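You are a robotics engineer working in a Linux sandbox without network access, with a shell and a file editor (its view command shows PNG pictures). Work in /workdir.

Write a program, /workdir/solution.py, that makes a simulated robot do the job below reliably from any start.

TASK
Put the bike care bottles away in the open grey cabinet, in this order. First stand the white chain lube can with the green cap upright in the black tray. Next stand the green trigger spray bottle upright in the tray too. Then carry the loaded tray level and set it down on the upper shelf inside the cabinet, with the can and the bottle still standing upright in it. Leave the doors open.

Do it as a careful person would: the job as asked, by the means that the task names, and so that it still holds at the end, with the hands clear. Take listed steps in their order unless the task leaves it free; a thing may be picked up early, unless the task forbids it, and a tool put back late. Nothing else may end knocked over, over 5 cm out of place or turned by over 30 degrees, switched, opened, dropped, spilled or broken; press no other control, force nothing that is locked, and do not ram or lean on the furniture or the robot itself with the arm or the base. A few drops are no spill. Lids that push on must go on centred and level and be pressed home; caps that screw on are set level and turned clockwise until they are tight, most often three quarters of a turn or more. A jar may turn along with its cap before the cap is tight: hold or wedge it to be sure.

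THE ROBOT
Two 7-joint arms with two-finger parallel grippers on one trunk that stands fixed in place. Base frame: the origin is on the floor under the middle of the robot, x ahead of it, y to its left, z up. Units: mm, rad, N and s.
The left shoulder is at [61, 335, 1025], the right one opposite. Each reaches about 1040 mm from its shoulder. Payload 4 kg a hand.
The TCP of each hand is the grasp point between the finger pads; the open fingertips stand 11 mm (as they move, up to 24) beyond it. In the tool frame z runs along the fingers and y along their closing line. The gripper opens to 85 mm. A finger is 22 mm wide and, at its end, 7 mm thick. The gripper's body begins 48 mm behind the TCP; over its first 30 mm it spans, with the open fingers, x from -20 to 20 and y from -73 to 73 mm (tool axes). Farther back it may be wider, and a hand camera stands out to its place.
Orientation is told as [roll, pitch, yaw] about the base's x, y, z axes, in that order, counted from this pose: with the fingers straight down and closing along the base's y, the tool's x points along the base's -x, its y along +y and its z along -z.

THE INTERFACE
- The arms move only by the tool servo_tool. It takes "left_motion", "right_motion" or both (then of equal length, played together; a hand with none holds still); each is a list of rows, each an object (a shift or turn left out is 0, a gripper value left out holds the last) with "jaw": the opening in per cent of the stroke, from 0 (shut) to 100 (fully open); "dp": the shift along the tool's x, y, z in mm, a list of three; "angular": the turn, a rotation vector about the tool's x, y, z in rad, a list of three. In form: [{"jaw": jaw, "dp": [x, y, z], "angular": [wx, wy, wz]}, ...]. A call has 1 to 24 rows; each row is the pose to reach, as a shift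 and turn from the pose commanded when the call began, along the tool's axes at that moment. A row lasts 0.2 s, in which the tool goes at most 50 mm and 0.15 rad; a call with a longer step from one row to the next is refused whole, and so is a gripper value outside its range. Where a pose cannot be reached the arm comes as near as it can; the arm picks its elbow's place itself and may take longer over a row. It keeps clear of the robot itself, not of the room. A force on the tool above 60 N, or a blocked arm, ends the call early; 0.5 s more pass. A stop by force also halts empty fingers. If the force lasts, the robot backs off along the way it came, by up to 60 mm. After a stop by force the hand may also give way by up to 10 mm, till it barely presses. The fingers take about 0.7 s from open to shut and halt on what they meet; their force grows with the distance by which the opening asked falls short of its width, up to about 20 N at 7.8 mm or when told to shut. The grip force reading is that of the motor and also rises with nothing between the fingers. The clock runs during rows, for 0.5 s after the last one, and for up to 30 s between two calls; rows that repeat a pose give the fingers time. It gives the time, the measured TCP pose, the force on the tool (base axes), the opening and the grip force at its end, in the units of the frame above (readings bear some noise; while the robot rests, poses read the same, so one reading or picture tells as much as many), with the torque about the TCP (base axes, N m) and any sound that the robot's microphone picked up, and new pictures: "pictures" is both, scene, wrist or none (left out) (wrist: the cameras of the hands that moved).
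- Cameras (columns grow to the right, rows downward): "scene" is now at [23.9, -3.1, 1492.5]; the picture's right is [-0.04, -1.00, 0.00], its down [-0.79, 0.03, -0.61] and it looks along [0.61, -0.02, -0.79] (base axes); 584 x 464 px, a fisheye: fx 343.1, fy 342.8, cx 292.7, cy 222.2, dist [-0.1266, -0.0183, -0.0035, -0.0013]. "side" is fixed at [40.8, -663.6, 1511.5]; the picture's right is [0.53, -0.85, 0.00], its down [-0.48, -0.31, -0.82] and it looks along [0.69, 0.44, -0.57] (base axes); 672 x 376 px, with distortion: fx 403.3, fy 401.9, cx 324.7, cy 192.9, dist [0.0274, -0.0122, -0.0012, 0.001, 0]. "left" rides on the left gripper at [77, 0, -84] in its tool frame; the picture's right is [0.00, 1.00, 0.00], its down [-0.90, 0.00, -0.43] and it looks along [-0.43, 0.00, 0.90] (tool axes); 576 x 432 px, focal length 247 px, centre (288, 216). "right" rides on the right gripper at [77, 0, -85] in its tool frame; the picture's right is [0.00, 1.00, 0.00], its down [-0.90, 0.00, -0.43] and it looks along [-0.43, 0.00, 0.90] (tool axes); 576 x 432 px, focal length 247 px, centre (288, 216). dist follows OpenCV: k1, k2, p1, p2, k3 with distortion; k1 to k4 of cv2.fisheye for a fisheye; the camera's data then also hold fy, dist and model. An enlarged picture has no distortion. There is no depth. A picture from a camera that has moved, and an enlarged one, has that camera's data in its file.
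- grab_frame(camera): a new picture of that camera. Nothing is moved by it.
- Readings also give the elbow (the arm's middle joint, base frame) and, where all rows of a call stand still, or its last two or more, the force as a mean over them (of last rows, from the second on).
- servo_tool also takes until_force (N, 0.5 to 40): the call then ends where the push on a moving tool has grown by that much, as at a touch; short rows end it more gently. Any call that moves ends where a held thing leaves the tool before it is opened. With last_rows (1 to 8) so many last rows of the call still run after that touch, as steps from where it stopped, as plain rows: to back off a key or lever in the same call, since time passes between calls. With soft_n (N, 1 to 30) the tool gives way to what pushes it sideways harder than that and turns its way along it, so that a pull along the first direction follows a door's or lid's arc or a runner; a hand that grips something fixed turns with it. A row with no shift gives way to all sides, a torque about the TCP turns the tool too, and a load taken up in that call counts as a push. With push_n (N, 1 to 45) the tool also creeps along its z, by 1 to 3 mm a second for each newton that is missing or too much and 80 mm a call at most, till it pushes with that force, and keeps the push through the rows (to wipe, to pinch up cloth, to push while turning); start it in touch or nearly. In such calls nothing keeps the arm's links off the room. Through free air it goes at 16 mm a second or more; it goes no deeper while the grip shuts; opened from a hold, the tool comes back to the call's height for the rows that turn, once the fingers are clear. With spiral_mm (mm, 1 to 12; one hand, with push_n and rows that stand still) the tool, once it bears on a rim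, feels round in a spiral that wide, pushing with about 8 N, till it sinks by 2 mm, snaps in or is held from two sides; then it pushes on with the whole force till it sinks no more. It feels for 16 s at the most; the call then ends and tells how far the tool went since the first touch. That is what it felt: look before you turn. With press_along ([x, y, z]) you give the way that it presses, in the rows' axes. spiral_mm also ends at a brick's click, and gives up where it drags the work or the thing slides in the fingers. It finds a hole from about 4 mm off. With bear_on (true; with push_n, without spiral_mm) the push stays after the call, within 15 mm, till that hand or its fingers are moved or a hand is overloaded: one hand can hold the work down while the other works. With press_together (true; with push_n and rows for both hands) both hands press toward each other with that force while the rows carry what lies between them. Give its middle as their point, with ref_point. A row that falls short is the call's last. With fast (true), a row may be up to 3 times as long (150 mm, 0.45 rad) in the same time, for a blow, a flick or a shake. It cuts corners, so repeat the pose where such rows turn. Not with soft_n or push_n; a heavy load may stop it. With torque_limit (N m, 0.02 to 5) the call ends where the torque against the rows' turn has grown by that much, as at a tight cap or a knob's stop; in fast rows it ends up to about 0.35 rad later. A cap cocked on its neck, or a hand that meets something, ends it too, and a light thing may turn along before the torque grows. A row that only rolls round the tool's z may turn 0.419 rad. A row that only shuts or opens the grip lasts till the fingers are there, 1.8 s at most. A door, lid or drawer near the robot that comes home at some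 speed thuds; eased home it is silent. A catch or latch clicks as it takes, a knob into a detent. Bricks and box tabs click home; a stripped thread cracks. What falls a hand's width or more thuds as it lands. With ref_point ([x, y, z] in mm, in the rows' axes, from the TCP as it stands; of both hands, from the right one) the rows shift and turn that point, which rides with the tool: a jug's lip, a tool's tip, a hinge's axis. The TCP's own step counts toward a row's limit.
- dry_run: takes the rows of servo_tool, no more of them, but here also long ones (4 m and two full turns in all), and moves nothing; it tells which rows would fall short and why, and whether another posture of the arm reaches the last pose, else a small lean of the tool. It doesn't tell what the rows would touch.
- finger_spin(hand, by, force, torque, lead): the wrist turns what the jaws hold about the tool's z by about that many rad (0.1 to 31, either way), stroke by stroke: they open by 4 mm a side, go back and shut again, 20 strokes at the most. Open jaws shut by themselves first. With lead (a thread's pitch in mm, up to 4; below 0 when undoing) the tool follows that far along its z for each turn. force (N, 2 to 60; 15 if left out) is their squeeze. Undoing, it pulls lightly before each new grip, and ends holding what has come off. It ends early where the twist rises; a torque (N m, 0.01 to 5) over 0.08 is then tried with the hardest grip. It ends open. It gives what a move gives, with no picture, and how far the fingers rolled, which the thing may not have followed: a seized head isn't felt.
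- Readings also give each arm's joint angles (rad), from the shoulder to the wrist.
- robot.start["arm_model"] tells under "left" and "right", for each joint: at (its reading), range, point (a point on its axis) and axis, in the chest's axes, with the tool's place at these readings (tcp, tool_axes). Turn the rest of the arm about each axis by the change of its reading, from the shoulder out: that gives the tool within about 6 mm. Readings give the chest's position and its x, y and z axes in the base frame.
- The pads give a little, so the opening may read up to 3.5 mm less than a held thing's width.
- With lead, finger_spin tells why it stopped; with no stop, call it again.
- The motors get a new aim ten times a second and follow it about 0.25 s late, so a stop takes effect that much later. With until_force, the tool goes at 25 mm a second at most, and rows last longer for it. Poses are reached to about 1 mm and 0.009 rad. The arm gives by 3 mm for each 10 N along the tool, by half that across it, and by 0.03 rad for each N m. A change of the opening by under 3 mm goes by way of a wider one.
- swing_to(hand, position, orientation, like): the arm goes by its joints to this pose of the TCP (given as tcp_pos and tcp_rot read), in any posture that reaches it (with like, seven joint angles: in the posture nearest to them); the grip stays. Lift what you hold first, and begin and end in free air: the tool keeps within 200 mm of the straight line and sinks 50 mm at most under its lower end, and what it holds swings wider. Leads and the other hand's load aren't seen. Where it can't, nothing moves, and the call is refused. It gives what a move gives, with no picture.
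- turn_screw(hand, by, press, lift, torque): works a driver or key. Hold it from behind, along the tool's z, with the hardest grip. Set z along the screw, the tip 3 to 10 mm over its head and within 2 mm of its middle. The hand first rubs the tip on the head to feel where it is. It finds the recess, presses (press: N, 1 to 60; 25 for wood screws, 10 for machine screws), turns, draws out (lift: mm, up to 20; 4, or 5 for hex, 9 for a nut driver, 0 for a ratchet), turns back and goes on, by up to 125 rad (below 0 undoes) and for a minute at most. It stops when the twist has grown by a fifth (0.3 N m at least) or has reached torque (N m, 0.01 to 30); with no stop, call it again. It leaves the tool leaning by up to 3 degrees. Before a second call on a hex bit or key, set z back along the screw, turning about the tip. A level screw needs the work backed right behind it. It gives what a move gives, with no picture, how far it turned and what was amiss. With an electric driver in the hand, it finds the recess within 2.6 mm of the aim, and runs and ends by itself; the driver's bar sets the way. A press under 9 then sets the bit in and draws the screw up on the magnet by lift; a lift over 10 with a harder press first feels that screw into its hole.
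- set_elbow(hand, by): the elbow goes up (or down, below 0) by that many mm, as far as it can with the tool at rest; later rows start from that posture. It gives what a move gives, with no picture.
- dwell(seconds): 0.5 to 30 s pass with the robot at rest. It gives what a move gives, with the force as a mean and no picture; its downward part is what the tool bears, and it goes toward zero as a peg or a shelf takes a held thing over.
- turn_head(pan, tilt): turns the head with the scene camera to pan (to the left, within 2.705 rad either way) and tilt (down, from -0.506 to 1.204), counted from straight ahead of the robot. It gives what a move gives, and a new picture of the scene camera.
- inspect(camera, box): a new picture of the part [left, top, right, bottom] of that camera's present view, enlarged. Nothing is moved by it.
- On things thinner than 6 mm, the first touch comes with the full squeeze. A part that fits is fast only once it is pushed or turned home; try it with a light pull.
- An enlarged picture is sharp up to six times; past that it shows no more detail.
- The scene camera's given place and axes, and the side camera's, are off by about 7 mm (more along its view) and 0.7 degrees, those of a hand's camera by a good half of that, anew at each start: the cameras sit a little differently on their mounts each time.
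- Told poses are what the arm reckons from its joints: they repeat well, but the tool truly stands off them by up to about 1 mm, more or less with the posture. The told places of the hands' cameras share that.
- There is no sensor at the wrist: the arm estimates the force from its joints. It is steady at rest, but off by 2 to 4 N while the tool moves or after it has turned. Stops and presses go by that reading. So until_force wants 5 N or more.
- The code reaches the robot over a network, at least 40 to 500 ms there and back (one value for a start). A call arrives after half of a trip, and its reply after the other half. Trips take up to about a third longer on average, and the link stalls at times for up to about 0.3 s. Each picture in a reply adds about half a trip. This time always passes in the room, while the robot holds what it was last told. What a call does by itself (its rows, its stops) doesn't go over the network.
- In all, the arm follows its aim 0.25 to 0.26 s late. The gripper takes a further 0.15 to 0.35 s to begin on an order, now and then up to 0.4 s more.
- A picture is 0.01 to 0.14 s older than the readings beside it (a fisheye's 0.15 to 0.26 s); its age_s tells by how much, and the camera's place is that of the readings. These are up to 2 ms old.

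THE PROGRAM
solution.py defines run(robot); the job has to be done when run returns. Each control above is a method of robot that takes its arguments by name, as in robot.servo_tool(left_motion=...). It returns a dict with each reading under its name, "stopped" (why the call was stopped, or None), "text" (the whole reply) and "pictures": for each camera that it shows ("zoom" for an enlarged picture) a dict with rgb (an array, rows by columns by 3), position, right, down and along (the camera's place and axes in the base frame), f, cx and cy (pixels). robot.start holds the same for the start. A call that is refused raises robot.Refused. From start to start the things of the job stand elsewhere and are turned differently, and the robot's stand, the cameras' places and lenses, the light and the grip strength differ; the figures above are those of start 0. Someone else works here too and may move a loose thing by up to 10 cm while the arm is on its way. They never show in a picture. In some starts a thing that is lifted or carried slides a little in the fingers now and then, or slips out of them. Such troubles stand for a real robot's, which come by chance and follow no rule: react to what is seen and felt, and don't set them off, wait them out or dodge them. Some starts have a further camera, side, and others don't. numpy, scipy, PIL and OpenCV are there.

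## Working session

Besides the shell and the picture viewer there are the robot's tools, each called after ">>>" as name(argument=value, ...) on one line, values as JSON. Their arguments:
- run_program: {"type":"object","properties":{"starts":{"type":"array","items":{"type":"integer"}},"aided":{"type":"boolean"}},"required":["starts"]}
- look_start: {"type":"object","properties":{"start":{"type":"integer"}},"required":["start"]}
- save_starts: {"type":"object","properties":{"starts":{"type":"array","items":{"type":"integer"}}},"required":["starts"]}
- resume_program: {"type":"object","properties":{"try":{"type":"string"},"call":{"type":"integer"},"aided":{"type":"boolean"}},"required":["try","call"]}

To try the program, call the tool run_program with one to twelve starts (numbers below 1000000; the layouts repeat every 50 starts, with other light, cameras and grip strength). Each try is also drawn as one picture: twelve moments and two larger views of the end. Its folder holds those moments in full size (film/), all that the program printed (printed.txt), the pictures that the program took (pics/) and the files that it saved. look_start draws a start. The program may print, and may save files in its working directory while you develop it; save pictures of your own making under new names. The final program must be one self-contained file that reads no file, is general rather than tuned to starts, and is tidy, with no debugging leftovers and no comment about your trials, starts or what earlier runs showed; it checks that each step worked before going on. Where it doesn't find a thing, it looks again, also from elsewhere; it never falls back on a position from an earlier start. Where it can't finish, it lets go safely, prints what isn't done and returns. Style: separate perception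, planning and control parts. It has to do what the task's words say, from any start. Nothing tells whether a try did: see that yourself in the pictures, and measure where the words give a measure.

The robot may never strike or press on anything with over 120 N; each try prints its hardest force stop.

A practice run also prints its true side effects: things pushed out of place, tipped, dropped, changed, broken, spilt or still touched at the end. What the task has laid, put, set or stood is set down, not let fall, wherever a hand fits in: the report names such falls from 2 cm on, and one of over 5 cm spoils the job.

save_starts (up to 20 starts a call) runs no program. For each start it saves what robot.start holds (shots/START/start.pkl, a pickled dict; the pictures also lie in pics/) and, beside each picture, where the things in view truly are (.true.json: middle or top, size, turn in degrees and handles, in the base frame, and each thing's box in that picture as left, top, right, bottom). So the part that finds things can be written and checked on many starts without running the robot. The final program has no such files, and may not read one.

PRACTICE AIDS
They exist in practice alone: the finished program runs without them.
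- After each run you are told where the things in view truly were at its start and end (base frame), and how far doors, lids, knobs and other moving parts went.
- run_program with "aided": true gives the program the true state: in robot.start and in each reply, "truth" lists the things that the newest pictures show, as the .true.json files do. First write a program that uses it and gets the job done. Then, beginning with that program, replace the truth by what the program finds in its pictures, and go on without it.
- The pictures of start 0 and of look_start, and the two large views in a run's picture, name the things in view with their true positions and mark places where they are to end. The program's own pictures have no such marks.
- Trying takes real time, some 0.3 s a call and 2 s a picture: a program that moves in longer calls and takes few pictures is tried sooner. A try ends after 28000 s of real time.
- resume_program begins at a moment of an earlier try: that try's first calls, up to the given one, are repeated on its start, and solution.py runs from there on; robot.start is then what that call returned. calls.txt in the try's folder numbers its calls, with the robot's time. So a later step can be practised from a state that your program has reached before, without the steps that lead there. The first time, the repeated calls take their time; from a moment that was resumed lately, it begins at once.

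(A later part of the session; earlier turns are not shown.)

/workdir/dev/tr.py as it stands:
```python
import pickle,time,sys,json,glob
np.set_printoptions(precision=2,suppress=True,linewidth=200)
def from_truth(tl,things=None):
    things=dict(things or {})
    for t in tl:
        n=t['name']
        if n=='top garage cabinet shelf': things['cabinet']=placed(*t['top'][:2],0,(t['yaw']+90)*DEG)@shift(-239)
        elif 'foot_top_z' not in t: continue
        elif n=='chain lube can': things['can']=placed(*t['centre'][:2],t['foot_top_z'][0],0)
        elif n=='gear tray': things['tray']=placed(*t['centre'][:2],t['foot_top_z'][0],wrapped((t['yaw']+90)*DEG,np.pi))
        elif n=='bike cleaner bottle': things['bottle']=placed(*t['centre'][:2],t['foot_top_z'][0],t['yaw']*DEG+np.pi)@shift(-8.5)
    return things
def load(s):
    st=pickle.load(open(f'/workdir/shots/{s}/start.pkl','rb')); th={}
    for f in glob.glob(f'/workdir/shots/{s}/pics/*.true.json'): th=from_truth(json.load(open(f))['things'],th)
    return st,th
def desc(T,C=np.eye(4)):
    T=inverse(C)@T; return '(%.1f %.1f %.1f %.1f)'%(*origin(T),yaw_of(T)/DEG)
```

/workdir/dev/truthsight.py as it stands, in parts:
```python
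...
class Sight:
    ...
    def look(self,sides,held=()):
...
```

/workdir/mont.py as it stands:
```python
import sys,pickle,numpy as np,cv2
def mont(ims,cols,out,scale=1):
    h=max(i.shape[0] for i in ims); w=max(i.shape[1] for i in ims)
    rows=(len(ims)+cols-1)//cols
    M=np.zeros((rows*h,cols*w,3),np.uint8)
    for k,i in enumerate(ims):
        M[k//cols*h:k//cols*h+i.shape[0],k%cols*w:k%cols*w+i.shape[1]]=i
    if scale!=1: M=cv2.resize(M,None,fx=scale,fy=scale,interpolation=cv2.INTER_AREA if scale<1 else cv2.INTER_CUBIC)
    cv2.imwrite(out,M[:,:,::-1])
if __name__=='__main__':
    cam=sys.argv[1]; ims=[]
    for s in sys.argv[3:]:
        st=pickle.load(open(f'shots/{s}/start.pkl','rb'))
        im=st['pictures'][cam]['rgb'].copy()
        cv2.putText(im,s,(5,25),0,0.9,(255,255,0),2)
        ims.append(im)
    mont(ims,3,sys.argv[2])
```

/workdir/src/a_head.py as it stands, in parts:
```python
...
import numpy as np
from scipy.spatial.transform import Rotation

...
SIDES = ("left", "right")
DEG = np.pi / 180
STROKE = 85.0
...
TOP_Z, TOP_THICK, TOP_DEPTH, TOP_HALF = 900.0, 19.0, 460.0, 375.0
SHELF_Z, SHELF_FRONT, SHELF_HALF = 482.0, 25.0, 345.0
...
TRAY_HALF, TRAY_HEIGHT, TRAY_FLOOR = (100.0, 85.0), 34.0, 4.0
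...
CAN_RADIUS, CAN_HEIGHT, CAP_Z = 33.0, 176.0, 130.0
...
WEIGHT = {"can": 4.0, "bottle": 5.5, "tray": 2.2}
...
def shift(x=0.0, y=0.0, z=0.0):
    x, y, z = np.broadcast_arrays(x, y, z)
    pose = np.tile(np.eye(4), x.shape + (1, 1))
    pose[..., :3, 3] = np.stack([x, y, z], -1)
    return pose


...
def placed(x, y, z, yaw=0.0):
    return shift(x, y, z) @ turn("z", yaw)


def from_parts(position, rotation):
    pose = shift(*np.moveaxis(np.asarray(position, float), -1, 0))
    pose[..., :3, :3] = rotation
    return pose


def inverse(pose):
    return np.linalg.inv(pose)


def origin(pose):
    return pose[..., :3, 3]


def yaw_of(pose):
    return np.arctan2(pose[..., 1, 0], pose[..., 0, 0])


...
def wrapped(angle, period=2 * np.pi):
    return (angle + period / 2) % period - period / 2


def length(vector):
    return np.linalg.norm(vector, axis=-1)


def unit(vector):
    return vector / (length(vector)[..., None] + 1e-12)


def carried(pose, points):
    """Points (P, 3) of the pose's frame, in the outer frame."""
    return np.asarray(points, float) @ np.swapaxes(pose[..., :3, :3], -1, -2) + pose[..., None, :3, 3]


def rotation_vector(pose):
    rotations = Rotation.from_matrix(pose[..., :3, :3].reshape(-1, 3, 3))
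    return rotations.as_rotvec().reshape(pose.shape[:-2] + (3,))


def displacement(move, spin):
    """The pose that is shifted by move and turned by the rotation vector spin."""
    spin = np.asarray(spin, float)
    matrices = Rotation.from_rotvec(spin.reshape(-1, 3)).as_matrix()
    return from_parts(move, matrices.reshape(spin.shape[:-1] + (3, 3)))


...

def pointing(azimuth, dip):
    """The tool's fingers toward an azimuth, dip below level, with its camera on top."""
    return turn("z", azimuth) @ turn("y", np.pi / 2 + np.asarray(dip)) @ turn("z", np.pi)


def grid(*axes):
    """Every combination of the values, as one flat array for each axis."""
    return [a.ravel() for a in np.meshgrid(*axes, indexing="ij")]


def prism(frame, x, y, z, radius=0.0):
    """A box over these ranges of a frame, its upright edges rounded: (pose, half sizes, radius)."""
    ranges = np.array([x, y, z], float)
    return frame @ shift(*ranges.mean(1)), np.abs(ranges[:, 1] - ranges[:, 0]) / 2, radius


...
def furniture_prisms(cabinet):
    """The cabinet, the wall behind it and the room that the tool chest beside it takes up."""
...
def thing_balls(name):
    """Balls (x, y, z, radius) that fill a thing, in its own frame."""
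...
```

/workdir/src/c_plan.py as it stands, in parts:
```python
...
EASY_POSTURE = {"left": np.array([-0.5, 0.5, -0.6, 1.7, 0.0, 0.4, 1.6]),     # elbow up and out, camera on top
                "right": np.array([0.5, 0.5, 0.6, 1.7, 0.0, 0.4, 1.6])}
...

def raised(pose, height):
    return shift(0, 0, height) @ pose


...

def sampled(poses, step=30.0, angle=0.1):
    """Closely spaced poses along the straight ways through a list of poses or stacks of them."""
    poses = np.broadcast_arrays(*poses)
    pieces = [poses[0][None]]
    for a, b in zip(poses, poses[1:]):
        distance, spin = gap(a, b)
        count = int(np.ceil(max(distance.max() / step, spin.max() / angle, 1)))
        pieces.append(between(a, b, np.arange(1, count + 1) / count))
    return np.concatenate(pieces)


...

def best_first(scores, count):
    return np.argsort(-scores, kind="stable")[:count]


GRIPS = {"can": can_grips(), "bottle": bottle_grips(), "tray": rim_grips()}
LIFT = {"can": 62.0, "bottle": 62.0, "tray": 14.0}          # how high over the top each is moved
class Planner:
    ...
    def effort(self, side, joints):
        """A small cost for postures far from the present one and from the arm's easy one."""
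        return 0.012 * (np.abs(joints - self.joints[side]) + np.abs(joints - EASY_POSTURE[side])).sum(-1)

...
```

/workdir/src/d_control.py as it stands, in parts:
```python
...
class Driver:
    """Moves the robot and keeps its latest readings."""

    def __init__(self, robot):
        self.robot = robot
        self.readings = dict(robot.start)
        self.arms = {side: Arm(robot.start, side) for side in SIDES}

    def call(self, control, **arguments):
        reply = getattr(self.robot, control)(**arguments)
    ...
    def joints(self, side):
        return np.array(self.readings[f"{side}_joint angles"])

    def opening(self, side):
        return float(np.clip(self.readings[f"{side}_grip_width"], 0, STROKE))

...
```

View /workdir/v/a.png

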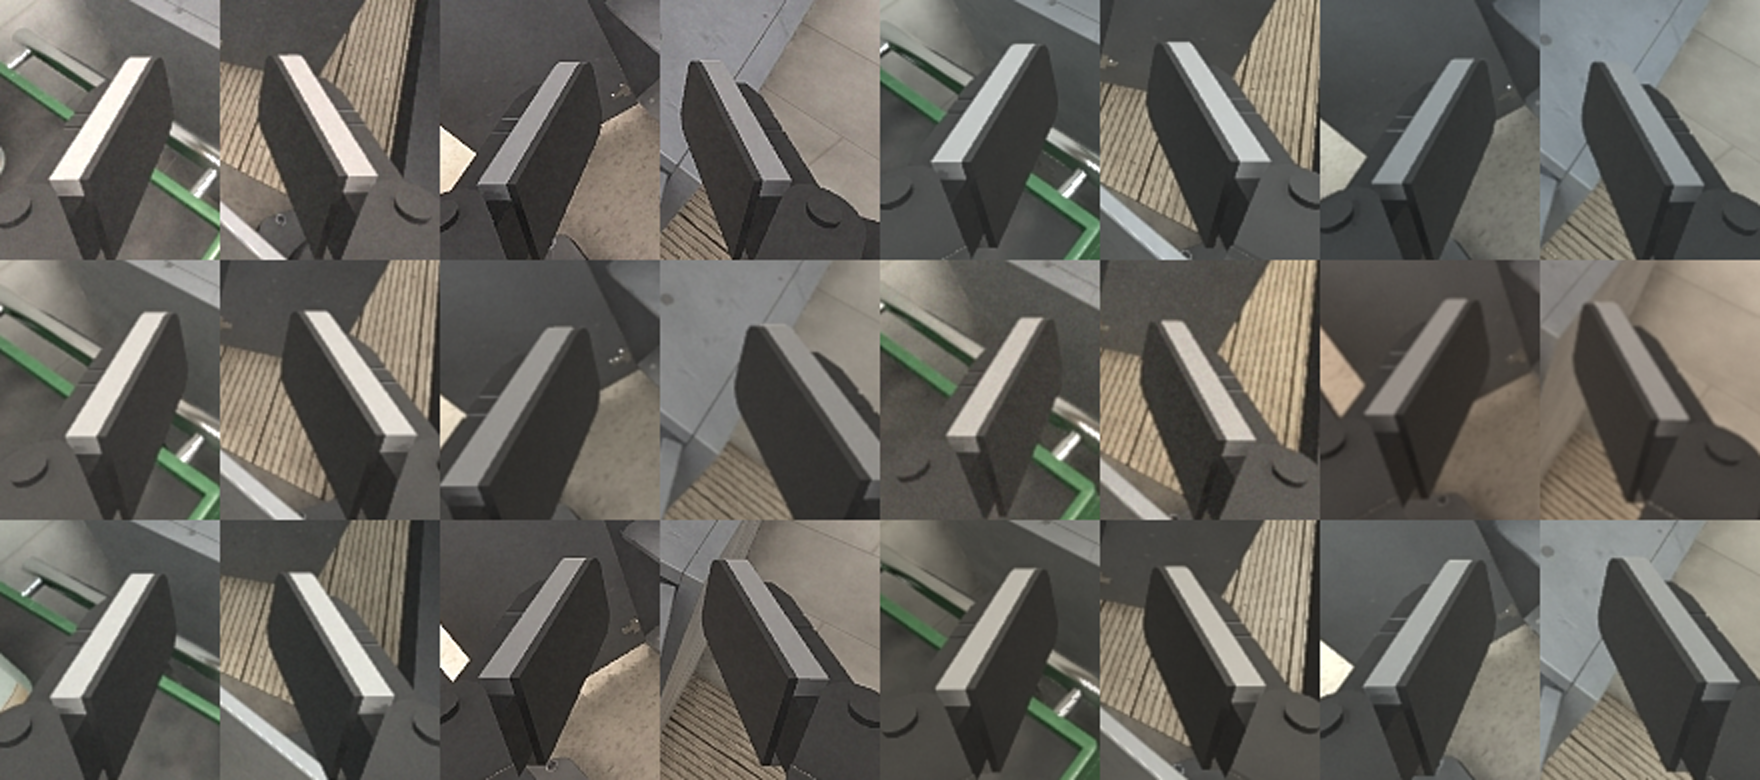

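```bash
cd /workdir && python - <<'E'
p='src/c_plan.py'; s=open(p).read()
a=s.index('def raised('); b=s.index('def sampled(')
moved=s[a:b]; s=s[:a]+s[b:]
a=s.index('def best_first('); b=s.index('GRIPS = {')
moved+=s[a:b]; s=s[:a]+s[b:]
s=s.replace('''        """A small cost for postures far from the present one and from the arm's easy one."""
        return 0.012 * (np.abs(joints - self.joints[side]) + np.abs(joints - EASY_POSTURE[side])).sum(-1)''','''        """A small cost for postures far from the present one or the easy one, or with the upper arm upright."""
        far = np.abs(joints - self.joints[side]) + np.abs(joints - EASY_POSTURE[side])
        return 0.012 * far.sum(-1) + np.maximum(0.2 - np.abs(joints[..., 1]), 0)''')
open(p,'w').write(s)
p='src/a_head.py'; s=open(p).read()
s=s.replace('def pointing(',moved.split('def best_first')[0]+'def pointing(').replace('def prism(frame','def best_first'+moved.split('def best_first')[1]+'def prism(frame')
open(p,'w').write(s)
E
cat > src/b_sight.py <<'E'
# ======================================================================================
# Perception
# ======================================================================================
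# Each thing is a set of edges. Those on its outline are sought in the pictures of all three
# cameras, and one least-squares fit gives the things' poses and the errors of the cameras' mounts.

CAMERAS = ("scene", *SIDES)
LASTING = (*CAMERAS, "cabinet")                 # what is known about these is kept from look to look
GREEN, ORANGE, DARK, EITHER = range(4)          # how the inside of an outline differs from the outside
CONTRAST = np.array([22.0, 30.0, 0.25, 0.15])   # a clear step in each of these cues
SURE, FOUND = 0.68, 0.42                        # shares of an outline that are seen where they should be

# Standard deviations of poses: shifts along their x, y and z, then turns about them.
MOUNT_ERROR = {"scene": (7, 7, 10, 0.012, 0.012, 0.012), **dict.fromkeys(SIDES, (4, 4, 5, 0.007, 0.007, 0.007))}
MOUNT_DRIFT = {"scene": (0.2, 0.2, 0.2, 2e-4, 2e-4, 2e-4), **dict.fromkeys(SIDES, (0.3, 0.3, 0.3, 6e-4, 6e-4, 6e-4))}
CABINET_ERROR, CABINET_DRIFT = (40, 40, 0.5, 1e-4, 1e-4, 0.1), (0.1, 0.1, 0, 0, 0, 1e-4)
STANDING_ERROR, HELD_ERROR = (30, 30, 1.0, 0.004, 0.004, 0.5), (3, 3, 10, 0.04, 0.04, 0.15)

Edges = namedtuple("Edges", "points first second cues")       # first, second: normals of the faces that meet
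Outline = namedtuple("Outline", "points pixels normals scale cues")     # scale: pixels to a mm


def joined(*parts):
    return Edges(*map(np.concatenate, zip(*parts)))


def solid(cue, rings, power=2.0, count=40):
    """The edges of a mesh through superellipses, each given as (z, middle's x, half length, half width)."""
    rings = np.array(rings, float)
    heights = np.union1d(rings[:, 0], np.arange(rings[0, 0], rings[-1, 0], 6.0))
    z, x, a, b = (np.interp(heights, rings[:, 0], column)[:, None] for column in rings.T)
    angle = np.linspace(0, 2 * np.pi, count, endpoint=False)
    radius = (np.abs(np.cos(angle)) ** power + np.abs(np.sin(angle)) ** power) ** (-1 / power)
    corners = np.stack(np.broadcast_arrays(x + a * radius * np.cos(angle), b * radius * np.sin(angle), z), -1)
    following = np.roll(corners, -1, 1)
    faces = unit(np.cross(following[:-1] - corners[1:], following[1:] - corners[:-1]))
    lid = np.zeros_like(faces[:1]) + [0, 0, 1]
    points, first, second = (np.concatenate(pair).reshape(-1, 3) for pair in (
        ((corners + following) / 2, (corners[:-1] + corners[1:]) / 2),
        (np.concatenate([-lid, faces]), np.roll(faces, 1, 1)),
        (np.concatenate([faces, lid]), faces)))
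    return Edges(points, first, second, np.full(len(points), cue))


def border(cue, start, end, outward, count):
    """A straight edge of a thin plate."""
    points = np.linspace(start, end, 2 * count + 1)[1::2]
    face = np.zeros_like(points) + unit(np.cross(np.subtract(end, start), outward))
    lip = 0.05 * unit(np.array(outward, float))
    return Edges(points, lip + face, lip - face, np.full(count, cue))


def cabinet_edges():
    """The rim of the top and the front of the upper shelf."""
    under = TOP_Z - TOP_THICK
    parts = [border(EITHER, (0, -SHELF_HALF, under), (0, SHELF_HALF, under), (-1, 0, -1), 40),
             border(EITHER, (TOP_DEPTH, -TOP_HALF, TOP_Z), (TOP_DEPTH, TOP_HALF, TOP_Z), (1, 0, 0), 30),
             border(DARK, (SHELF_FRONT, -SHELF_HALF, SHELF_Z - 19), (SHELF_FRONT, SHELF_HALF, SHELF_Z - 19), (1, 0, 1), 20)]
    parts += [border(EITHER, (0, y, TOP_Z), (TOP_DEPTH, y, TOP_Z), (0, y, 0), 24) for y in (-TOP_HALF, TOP_HALF)]
    return joined(*parts)


def pad_edges():
    """The light flanks of the fully open finger pads, in the tool frame."""
    x, (near, far), parts = 11.0, (-26.0, 11.0), []
    for sign in (1, -1):
        inner, outer = sign * 43.7, sign * 50.0
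        parts += [border(DARK, (x, inner, near), (x, inner, far), (0, sign, 0), 10),
                  border(DARK, (x, outer, near), (x, outer, far), (0, -sign, 0), 10),
                  border(DARK, (x, inner, near), (x, outer, near), (0, 0, 1), 4),
                  border(DARK, (x, inner, far), (x, outer, far), (0, 0, -1), 3)]
    return joined(*parts)


EDGES = {
    "cabinet": cabinet_edges(),
    "pads": pad_edges(),
    "tray": solid(DARK, [(0, 0, 89, 74), (TRAY_HEIGHT - 2, 0, *TRAY_HALF), (TRAY_HEIGHT, 0, *TRAY_HALF)], 18, 80),
    "can": solid(GREEN, [(CAP_Z, 0, 33, 33), (170, 0, 32.5, 32.5), (174, 0, 31, 31), (CAN_HEIGHT, 0, 27, 27)]),
    "bottle": joined(
        solid(GREEN, [(0, 0, 36, 22), (4, 0, 40, 26), (75, 0, 40, 26), (87, 0, 38, 24.3), (103, 0, 30.7, 20.8),
                      (118, 0, 23, 17.8), (132, 0, 16.2, 15), (140, 0, 12.7, 12.7), (162, 0, 12.5, 12.5)]),
        solid(ORANGE, [(163, 0, 16, 16), (181, 0, 16, 16)], count=20),
        solid(ORANGE, [(156, 34, 3, 5), (175, 38, 5, 6), (198, 38, 6, 6)], 4, 12),
        solid(ORANGE, [(206, 51, 7, 7.5), (221, 51, 7, 7.5)], 4, 16))}
YAWS = {"tray": np.arange(0, 180, 6) * DEG, "can": np.zeros(1), "bottle": np.arange(0, 360, 20) * DEG}


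def blocked(eye, points, balls, prisms):
    """Whether a ball (x, y, z, radius) or a prism stands between the eye and each point."""
    distance = length(points - eye)
    offsets = balls[:, :3] - eye
    along = (points - eye) / distance[:, None] @ offsets.T
    aside = (offsets ** 2).sum(1) - along ** 2
    hidden = ((aside < balls[:, 3] ** 2) & (along > balls[:, 3]) & (along < distance[:, None] + 10)).any(1)
    for pose, half, _ in prisms:
        start, *ends = carried(inverse(pose), [eye, *points])
        crossings = (np.array([3 - half, half - 3])[:, None] - start) / (np.array(ends) - start + 1e-9)
        entry, leaving = crossings.min(0).max(-1), crossings.max(0).min(-1)
        hidden |= (entry < leaving) & (entry > 0) & (entry < 1 - 20 / distance)
    return hidden


class View:
    """One picture, and the place from which it was taken."""

    def __init__(self, camera, picture, mounts):
        self.camera, self.mounts = camera, mounts
        axes = Rotation.from_matrix(np.array([picture[key] for key in ("right", "down", "along")]).T)
        self.told = from_parts(picture["position"], axes.as_matrix())
        self.focal = np.array([picture["f"], picture.get("fy", picture["f"])])
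        self.centre = np.array([picture["cx"], picture["cy"]])
        self.fisheye = picture["dist"] if picture.get("model") == "fisheye" else None
        self.size = np.array(picture["rgb"].shape[1::-1])
        rgb = cv2.GaussianBlur(picture["rgb"].astype(np.float32), (0, 0), 0.7)
        middle = np.median(rgb[::4, ::4][rgb[::4, ::4].sum(-1) > 60] , 0)
        self.rgb = rgb
        red, green, blue = np.moveaxis(rgb, -1, 0)
        dark = -np.log(rgb.mean(-1) + 10)
        self.cues = np.stack([np.maximum(green - np.maximum(red, blue), 0),
                              np.maximum(np.minimum(red - green, green - blue), 0), dark, dark], -1) / np.float32(CONTRAST)

    @property
    def pose(self):
        return self.told @ self.mounts[self.camera]

    def project(self, points):
        local = (points - origin(self.pose)) @ self.pose[:3, :3]
        if self.fisheye is None:
            return local[..., :2] / np.maximum(local[..., 2:], 1.0) * self.focal + self.centre
        angle = np.arctan2(length(local[..., :2]), local[..., 2])
        bent = angle * np.polyval([*self.fisheye[::-1], 1], np.minimum(angle, 1.3) ** 2)
        return unit(local[..., :2]) * bent[..., None] * self.focal + self.centre

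    def contains(self, pixels):
        return ((pixels > 4) & (pixels < self.size - 5)).all(-1)

    def sample(self, pixels, cues):
        """The cue of each outline point, at pixels (K, N, 2)."""
        values = cv2.remap(self.cues, pixels.astype(np.float32), None, cv2.INTER_LINEAR, borderMode=cv2.BORDER_REPLICATE)
        return values[:, np.arange(len(cues)), cues]

    def outline(self, edges, pose, balls=np.zeros((0, 4)), prisms=()):
        """The points of a thing's outline that are in the picture and not hidden."""
        eye = origin(self.pose)
        toward = carried(inverse(pose), [eye]) - edges.points
        first, second = (edges.first * toward).sum(1), (edges.second * toward).sum(1)
        on = first * second < 0
        normals = unit(np.abs(second[on, None]) * edges.first[on] + np.abs(first[on, None]) * edges.second[on])
        points, normals = carried(pose, edges.points[on]), normals @ pose[:3, :3].T
        pixels = self.project(points)
        tangents = unit(self.project(points + np.cross(normals, unit(points - eye))) - pixels)
        across = tangents[:, ::-1] * [1, -1]
        scale = ((self.project(points + normals) - pixels) * across).sum(1)
        shown = self.contains(pixels) & ((points - eye) @ self.pose[:3, 2] > 20) & ~blocked(eye, points, balls, prisms)
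        return Outline(*(a[shown] for a in (points, pixels, across * np.sign(scale)[:, None], np.abs(scale), edges.cues[on])))

    def agreement(self, outline, margin, pixels=None):
        """How well each outline point has its cue on the inside and not on the outside, 1 at best."""
        pixels = outline.pixels[None] if pixels is None else pixels
        if not len(outline.cues):
            return np.zeros(pixels.shape[:-1])
        offset = outline.normals * np.maximum(margin * outline.scale, 2.0)[:, None]
        step = self.sample(pixels - offset, outline.cues) - self.sample(pixels + offset, outline.cues)
        return np.clip(np.where(outline.cues == EITHER, np.abs(step), step), -0.5, 1) * self.contains(pixels)

    def edge_offsets(self, outline, reach):
        """How far outward (px) the likeliest edge lies from each outline point, and how clear it is."""
        marks = np.arange(-12, 13)
        stride = np.maximum(reach * outline.scale, 4.0) / 10
        profile = self.sample(outline.pixels + marks[:, None, None] * stride[:, None] * outline.normals, outline.cues)
        step = profile[:-4] - profile[4:]
        step = np.maximum(np.where(outline.cues == EITHER, np.abs(step), step), 0)
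        best = (np.sqrt(step) * np.exp(-(marks[2:-2, None] / 11) ** 2)).argmax(0)
        near = np.abs(np.arange(len(step))[:, None] - best) <= 3
        peak = (step * near).max(0)
        weights = near * np.maximum(step - 0.6 * peak, 0)
        return marks[2:-2] @ weights / (weights.sum(0) + 1e-9) * stride, np.clip(2 * peak - 0.4, 0, 1)

    def slopes(self, outline, frame):
        """How far each outline point moves outward (px) with the six small motions of a frame."""
        moved = self.project(outline.points[:, None] + frame[:3, :3].T) - outline.pixels[:, None]
        along = (moved * outline.normals[:, None]).sum(-1)
        return np.hstack([along, np.cross(carried(inverse(frame), outline.points), along)])


def pose_error(reference, pose):
    step = inverse(reference) @ pose
    return np.concatenate([origin(step), rotation_vector(step)])


class Sight:
    """Knows where the things are. things holds their poses, and is the guess for the next look."""

    def __init__(self, driver):
        self.driver = driver
        self.things, self.clutter = {}, []
        self.mounts = dict.fromkeys(CAMERAS, np.eye(4))
        self.known = dict(self.mounts)
        self.covariance = np.diag(np.concatenate([*map(MOUNT_ERROR.get, CAMERAS), CABINET_ERROR]) ** 2)
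        self.views = {}

    def robot_balls(self):
        driver = self.driver
        return np.vstack([np.column_stack(driver.arms[side].balls(driver.joints(side), driver.opening(side)))
                          for side in SIDES]) + [0, 0, 0, 2]

    def outlines(self, name, pose):
        """A thing's outline in each view, less what the robot, the furniture and other things hide."""
        balls = [self.balls] + [np.column_stack([carried(self.things[other], thing_balls(other)[:, :3]),
                                                 thing_balls(other)[:, 3] + 2])
                                for other in WEIGHT if other != name and other in self.things]
        prisms = furniture_prisms(self.things["cabinet"])
        return [(view, view.outline(EDGES[name], pose, np.vstack(balls), prisms)) for view in self.views.values()]

    def evidence(self, name, pose, margin):
        return np.concatenate([view.agreement(outline, margin)[0] for view, outline in self.outlines(name, pose)])

    def support(self, name):
        scores = self.evidence(name, self.things[name], 2.0) if name in self.things else []
        return np.sum(scores) / (len(scores) + 6)

    def best_shift(self, name, pose, shifts, margin, views=None):
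        """The pose after the one of these shifts at which the outline agrees best, and its score."""
        scores = 0
        for view in views or self.views.values():
            outline = view.outline(EDGES[name], pose)
            outline = Outline(*(a[::len(outline.cues) // 50 + 1] for a in outline))
            scores += view.agreement(outline, margin, view.project(outline.points + shifts[:, None])).sum(1)
        return shift(*shifts[scores.argmax()]) @ pose, scores.max()

    def likeliest(self, name, poses, margin):
        return max(poses, key=lambda pose: (self.evidence(name, pose, margin) - 0.3).sum())

    def search_top(self, name):
        """The likeliest pose of a thing that stands anywhere on the cabinet's top."""
        cabinet, steps = self.things["cabinet"], np.arange(-72, 73, 8)
        shifts = origin(shift(*grid(steps, steps))) @ cabinet[:3, :3].T
        found = []
        for x, y in zip(*grid([80, 230, 380], [-300, -150, 0, 150, 300])):
            tries = [self.best_shift(name, cabinet @ placed(x, y, TOP_Z, yaw), shifts, 6.0) for yaw in YAWS[name]]
            found.append(max(tries, key=lambda pair: pair[1])[0])
        return self.likeliest(name, found, 5.0)

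    def search_slide(self, name):
        """The likeliest pose of a held thing that may have slid down in the fingers."""
        pose = self.things[name]
        drops = np.arange(0, max(pose[2, 3] - TOP_Z, 0) + 4, 3.0)
        return self.likeliest(name, raised(pose, -drops), 3.0)

    def search_pads(self, side):
        """Move a hand's camera on its mount till it sees the finger pads where they are."""
        view, tool = self.views[side], self.driver.pose(side)
        if view.agreement(view.outline(EDGES["pads"], tool), 1.0).mean() < SURE:
            steps = np.arange(-12, 12.1, 1.2)
            seeming, _ = self.best_shift("pads", tool, origin(shift(*grid(steps, steps, steps))), 1.5, [view])
            self.mounts[side] = inverse(view.told) @ tool @ inverse(seeming) @ view.pose

    def fit(self, held, reaches):
        """Adjust all poses to the edges within each reach (mm) in turn; returns their covariance."""
        names = [*LASTING, *(name for name in WEIGHT if name in self.things)]
        stores = [self.mounts if name in CAMERAS else self.things for name in names]
        expected = [self.known[name] if name in LASTING else self.expected[name] for name in names]
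        errors = [HELD_ERROR if name in held else STANDING_ERROR for name in names[len(LASTING):]]
        prior = block_diag(np.linalg.inv(self.covariance), *(np.diag(np.power(e, -2.0)) for e in errors))
        for reach in reaches:
            slopes, offsets, weights, scales = self.measure(names, reach)
            off = np.concatenate([pose_error(pose, store[name]) for pose, store, name in zip(expected, stores, names)])
            change = np.zeros(len(prior))
            for width in (2.0, 0.5, 0.3, 0.2):
                tolerance = np.maximum(reach * scales, 4.0) * width
                weighted = slopes.T * weights / (1 + ((offsets - slopes @ change) / tolerance) ** 2) ** 2
                information = prior + weighted @ slopes
                change = np.linalg.solve(information, weighted @ offsets - prior @ off)
            for store, name, step in zip(stores, names, change.reshape(-1, 6)):
                store[name] = store[name] @ displacement(step[:3], step[3:])
        return np.linalg.inv(information)

    def measure(self, names, reach):
        """For each outline point: its slopes by all poses, its edge's offset, a weight, and its scale."""
        sightings = [(name, view, outline) for name in names[len(CAMERAS):]
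                     for view, outline in self.outlines(name, self.things[name])]
        sightings += [("pads", self.views[side], self.views[side].outline(EDGES["pads"], self.driver.pose(side)))
                      for side in self.open_sides()]
        rows = []
        for name, view, outline in sightings:
            count = len(outline.cues)
            if count:
                slopes = np.zeros((count, len(names), 6))
                slopes[:, names.index(view.camera)] = -view.slopes(outline, view.pose)
                if name != "pads":
                    slopes[:, names.index(name)] = view.slopes(outline, self.things[name])
                offsets, clear = view.edge_offsets(outline, reach)
                variance = 0.6 ** 2 + ((0.2 if name == "pads" else 0.8) * outline.scale) ** 2
                rows.append((slopes.reshape(count, -1), offsets, clear / variance / (1 + count / 25), outline.scale))
        return [np.concatenate(column) for column in zip(*rows)]

    def open_sides(self):
        return [side for side in SIDES if side in self.views and self.driver.opening(side) > STROKE - 1.5]

    def digest(self, pictures, held=()):
        self.views = {camera: View(camera, picture, self.mounts) for camera, picture in pictures.items()}
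        self.balls = self.robot_balls()
        for side in self.open_sides():
            self.search_pads(side)
        for name in held:
            self.things[name] = self.search_slide(name)
        self.expected = dict(self.things)
        unsure = np.sqrt(self.covariance.diagonal()[:3].sum()) > 8
        covariance = self.fit(held, (30, 22, 15, 10, 6, 4, 3) if unsure else (10, 6, 4, 3))
        missing = []
        for name in ("bottle", "can", "tray"):
            if name not in held and self.support(name) < SURE:
                found = self.search_top(name)
                if name in self.things:
                    found = self.likeliest(name, [self.things[name], found], 4.0)
                if found is not self.things.get(name):
                    self.things[name] = self.expected[name] = found
                    covariance = self.fit(held, (14, 10, 6, 4, 3))
            if self.support(name) < FOUND:
                missing.append(name)
        drift = np.concatenate([*map(MOUNT_DRIFT.get, CAMERAS), CABINET_DRIFT])
        self.covariance = covariance[:len(drift), :len(drift)] + np.diag(drift ** 2)
        self.known = {**self.mounts, "cabinet": self.things["cabinet"]}
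        return missing
E
sed -i 's/^from scipy.spatial.transform import Rotation/from scipy.linalg import block_diag\nfrom scipy.spatial.transform import Rotation/' src/a_head.py
cat > dev/replay.py <<'E'
import sys,os; sys.path.insert(0,'/workdir')
from mont import mont
for f in ('src/a_head.py','dev/tr.py','src/b_sight.py','src/c_plan.py','src/d_control.py'): exec(compile(open('/workdir/'+f).read(),f,'exec'))
class FakeRobot: pass
def driver_for(start):
    r=FakeRobot(); r.start=load(start%50)[0]; return Driver(r)
def overlay(S,cam,scale=1,names=None,reach=3):
    v=S.views[cam]; im=cv2.resize(np.clip(v.rgb,0,255).astype(np.uint8),None,fx=scale,fy=scale,interpolation=cv2.INTER_CUBIC)
    outs=[o for n in (names or S.things) for w,o in S.outlines(n,S.things[n]) if w is v]
    if cam in S.open_sides(): outs.append(v.outline(EDGES['pads'],S.driver.pose(cam)))
    for o in outs:
        if not len(o.cues): continue
        a=v.agreement(o,2.0)[0]
        for p,s in zip(o.pixels,a): cv2.circle(im,tuple(np.round(((p+.5)*scale-.5)*16).astype(int)),int(16*min(scale*.6,1.4)),(0,255,255) if s>.5 else (255,0,255),-1,cv2.LINE_AA,4)
    return im
def err(n,T,Tt):
    e=origin(T)-origin(Tt); a=wrapped(yaw_of(T)-yaw_of(Tt),np.pi if n=='tray' else 2*np.pi)/DEG
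    return np.r_[e,0 if n=='can' else a]
def replay(d,show=(),verbose=True,forget=False,last=999):
    start=int(d.rstrip('/').split('start')[-1]); D=driver_for(start); S=Sight(D); truth={}; rng=np.random.default_rng(0); out=[]
    for f in sorted(glob.glob(f'/workdir/runs/{d}/look*.pkl'))[:last]:
        r=pickle.load(open(f,'rb')); D.readings.update(r['readings']); k=int(f[-7:-4])
        truth=from_truth(r['truth'],truth)
        if k==1: S.things['cabinet']=S.known['cabinet']=truth['cabinet']@placed(*rng.normal(0,8,2),0,rng.normal(0,.01))
        for n in WEIGHT:
            if n in r['guess'] and (n in r['held'] or n in prev_held or truth[n][2,3]<600): S.things[n]=r['guess'][n]@placed(*rng.normal(0,1.5,2),0,rng.normal(0,.02))
            if n in prev_held if k>1 else 0:
                if n not in r['held']: S.things[n]=truth[n]@placed(*rng.normal(0,2,2),0,rng.normal(0,.02))
            if forget and n not in r['held'] and truth[n][2,3]>600: S.things.pop(n,None)
        prev_held=r['held']
        t=time.time(); miss=S.digest(r['pics'],r['held']); dt=time.time()-t
        E={n:err(n,S.things[n],truth[n]) for n in S.things}; sup={n:S.support(n) for n in S.things}
        out.append((k,r['held'],E,sup))
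        if verbose: print('%3d %s %.1fs'%(k,''.join(c[0] for c in r['pics']).ljust(3),dt),*['%s%s %5.1f %5.1f %5.1f %5.1f %.2f|'%(n[:3],'*' if n in r['held'] else ' ',*E[n],sup[n]) for n in ('cabinet',*WEIGHT) if n in E],miss or '')
        if k in show: mont([overlay(S,c,1.5) for c in S.views],2,'/workdir/v/o%d.png'%k)
    return S,out
if __name__=='__main__':
    S,_=replay(sys.argv[1],[int(a) for a in sys.argv[2:]])
    for c in CAMERAS: e=pose_error(np.eye(4),S.mounts[c]); print(c,e[:3],e[3:]/DEG)
E
export OMP_NUM_THREADS=1 OPENBLAS_NUM_THREADS=1; python dev/replay.py 016_start16 1 11 20 32
```

```text
  1 slr 5.5s cab    0.0  -6.3  -0.1  -0.1 0.87| can   -0.8  -4.7   1.0   0.0 0.93| bot   -1.2  -9.4   0.4  -2.9 0.68| tra   -3.1  -5.2  -0.7   0.4 0.94| 
  2 sl  1.3s cab    0.1  -3.7  -0.1  -0.1 0.87| can    2.1  -3.1   0.7   0.0 0.88| bot   -2.7  -3.2   0.4   0.5 0.67| tra   -2.0  -0.5  -1.3  -1.0 0.93| 
  3 sl  0.1s cab    0.1  -3.5  -0.2  -0.0 0.89| can    3.9  -2.8   0.7   0.0 0.75| bot   -1.2  -2.6   0.3   2.2 0.72| tra   -3.9  -3.0  -1.6   0.3 0.85| 
  4 sl  1.3s cab    0.7  -3.1  -0.2  -0.0 0.88| can  146.6 -554.5  -0.2   0.0 0.36| bot   -3.8  -3.6   0.3  -2.9 0.58| tra   -1.8  -3.3  -2.5   0.1 0.85| ['can']
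  5 sl  1.1s cab    0.6  -2.9  -0.3  -0.0 0.86| can  146.6 -554.3  -0.3   0.0 0.37| bot   -3.8  -3.3   0.3  -2.9 0.59| tra*  -3.7  -0.5   1.6   1.1 0.87| ['can']
  6 sl  1.2s cab    1.0  -3.2  -0.3  -0.0 0.87| can  147.4 -554.2  -0.3   0.0 0.37| bot   -3.4  -3.8   0.3  -3.1 0.57| tra*   0.9   4.7  -0.8  -1.9 0.72| ['can']
  7 sl  1.1s cab    1.3  -3.2  -0.3  -0.0 0.86| can  147.3 -554.2  -0.3   0.0 0.37| bot   -2.8  -3.5   0.3  -2.7 0.58| tra*  -1.1  -0.4  -0.7   1.5 0.82| ['can']
  8 slr 2.2s cab    0.9  -3.4  -0.4  -0.0 0.85| can    0.1  -2.5   1.3   0.0 0.91| bot   -0.0  -7.2   0.3  -2.7 0.66| tra   -2.0  -1.2  -0.4   0.3 0.96| 
  9 sl  0.1s cab    0.9  -3.1  -0.5   0.0 0.89| can    0.6  -2.9   0.9   0.0 0.95| bot   -2.0  -2.4   0.6   0.4 0.68| tra   -1.2  -0.1  -0.6   0.5 0.95| 
 10 sl  0.1s cab    1.0  -3.0  -0.4   0.0 0.85| can    1.2  -2.5   0.6   0.0 0.94| bot   -1.6  -1.9   0.5   1.0 0.68| tra    2.6  -0.3  -1.6  -0.5 0.94| 
 11 sl  1.2s cab    1.0  -2.9  -0.4   0.0 0.86| can    1.3  -2.4   0.1   0.0 0.94| bot   -2.2  -1.7   0.9   1.3 0.67| tra    2.5  -0.4  -2.7  -0.4 0.84| 
 12 sl  1.3s cab    0.8  -3.0  -0.4   0.0 0.83| can*   0.3   0.5  -0.0   0.0 0.93| bot   -2.2  -1.3   1.2   1.7 0.66| tra    0.2  -0.3  -3.0  -0.1 0.92| 
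 13 sl  1.8s cab    0.8  -3.0  -0.4   0.0 0.82| can*   1.1  -1.8   0.3   0.0 0.93| bot   -2.2  -1.2   1.0   1.8 0.61| tra    0.2  -0.3  -3.2  -0.0 0.92| 
 14 sl  1.7s cab    0.7  -3.0  -0.4   0.0 0.78| can*   0.3  -1.2   0.0   0.0 0.92| bot   -1.3  -1.3   0.7   2.4 0.63| tra   -0.8  -0.2  -2.9   0.2 0.91| 
 15 sl  1.6s cab    0.6  -3.0  -0.4   0.0 0.86| can*  -0.7  -0.2   0.4   0.0 0.92| bot   -2.0  -1.1   0.7   2.4 0.62| tra    0.9  -0.2  -2.9   0.0 0.88| 
 16 slr 2.6s cab    0.5  -3.1  -0.6   0.0 0.85| can    0.0  -1.6   0.5   0.0 0.96| bot   -0.8  -6.7   0.7  -2.7 0.67| tra   -2.0  -1.3  -2.0   0.3 0.97| 
 17 sr  1.2s cab    0.3  -3.1  -0.6   0.0 0.84| can    1.5  -2.4   0.2   0.0 0.91| bot   -4.3  -2.9   0.6  -1.7 0.54| tra   -0.5  -0.6  -2.1  -0.2 0.91| 
 18 sr  1.1s cab    0.3  -3.2  -0.5   0.0 0.85| can    2.1  -2.3  -0.1   0.0 0.91| bot   -0.2  -4.0   0.4  -0.4 0.47| tra   -0.3  -0.4  -2.3  -0.1 0.91| 
 19 sr  1.2s cab    0.3  -3.2  -0.5   0.0 0.82| can    2.8  -2.3  -0.4   0.0 0.91| bot    1.4  -4.2  -0.7  -0.8 0.52| tra   -0.2  -0.3  -2.4  -0.1 0.91| 
 20 sr  0.1s cab    0.2  -3.2  -0.5   0.0 0.90| can    3.3  -2.4  -0.7   0.0 0.91| bot*  -1.4  -3.6   1.2  -1.5 0.47| tra   -0.1  -0.3  -2.6  -0.0 0.90| 
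 21 sr  0.2s cab    0.1  -3.1  -0.4   0.0 0.87| can    3.4  -2.1  -0.9   0.0 0.91| bot*  -0.0  -1.1  -1.2  -0.5 0.45| tra   -1.1   0.4  -1.9  -0.2 0.86| 
 22 sr  0.3s cab    0.2  -3.1  -0.4   0.0 0.84| can   34.0  -3.8  -1.0   0.0 0.46| bot*  -0.7  -2.1  -0.0  -0.6 0.42| tra    0.1  -1.4  -2.3  -1.3 0.78| 
 23 sr  0.3s cab    0.2  -3.1  -0.4   0.0 0.82| can   33.2  -6.2  -1.1   0.0 0.51| bot*   1.7  -1.8  -0.7   0.0 0.41| tra   -0.7  -3.2  -2.4  -2.6 0.81| ['bottle']
 24 sr  0.2s cab    0.1  -3.2  -0.4   0.0 0.82| can   30.2  -5.4  -1.2   0.0 0.46| bot*  -0.7  -4.0  -0.5   1.0 0.43| tra   -0.9  -4.3  -2.6  -2.3 0.77| 
 25 slr 0.2s cab    0.1  -3.2  -0.5   0.0 0.87| can    0.4  -2.8  -0.4   0.0 0.94| bot   -1.7  -2.2   0.8   0.5 0.68| tra   -2.4  -4.6  -2.5   0.2 0.97| 
 26 sl  1.4s cab    0.2  -3.2  -0.4  -0.0 0.85| can    1.4  -2.8  -0.4   0.0 0.88| bot    0.2  -2.4   0.8   0.9 0.63| tra   -1.2  -5.0  -2.5  -0.1 0.89| 
 27 sl  1.6s cab    0.1  -3.2  -0.4  -0.0 0.86| can    1.7  -2.3  -1.0   0.0 0.92| bot    2.1  -2.5   0.6   1.0 0.63| tra   -1.2  -5.4  -2.2  -0.1 0.88| 
 28 sl  1.1s cab    0.1  -3.2  -0.4  -0.0 0.92| can    3.0  -2.3  -1.8   0.0 0.88| bot    1.7  -2.2   0.0   1.4 0.62| tra   -1.4  -5.1  -1.9   0.0 0.87| 
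 29 sr  1.1s cab    0.2  -3.0  -0.4  -0.0 0.82| can    3.9  -2.2  -1.9   0.0 0.86| bot    1.3  -2.2   0.0   1.2 0.61| tra   -1.6   0.7  -1.3  -0.1 0.92| 
 30 sr  3.1s cab    0.2  -3.0  -0.4  -0.0 0.87| can    4.5  -2.7  -2.1   0.0 0.85| bot    1.7  -2.5  -0.0   0.9 0.58| tra    2.8  -5.3  -1.0  -0.6 0.69| 
 31 sr  1.5s cab    0.2  -3.0  -0.4  -0.0 0.86| can   11.4  -0.9  -1.5   0.0 0.69| bot   -1.6  -2.4   0.3   1.2 0.55| tra   -0.7  -6.0  -1.1  -0.1 0.77| 
 32 slr 0.3s cab    0.2  -3.0  -0.4  -0.0 0.91| can*   1.9  -2.7  -2.0   0.0 0.84| bot*   2.8  -1.4  -0.5   0.2 0.57| tra*   0.3  -4.3  -2.8  -0.8 0.67| 
 33 slr 2.4s cab    0.2  -3.0  -0.4  -0.0 0.84| can    1.5   1.4   0.8   0.0 0.27| bot   -0.0  -5.4  -0.1   0.2 0.39| tra   -3.0  -5.2  -0.6  -0.7 0.66| ['bottle', 'can']
scene [ -1.26 -19.34   8.86] [-0.76 -0.14 -0.28]
left [ 0.29 -1.45  1.66] [-0.05  0.21  0.08]
right [ 10.37  -6.78 -13.77] [-1.2   0.05 -0.6 ]
```

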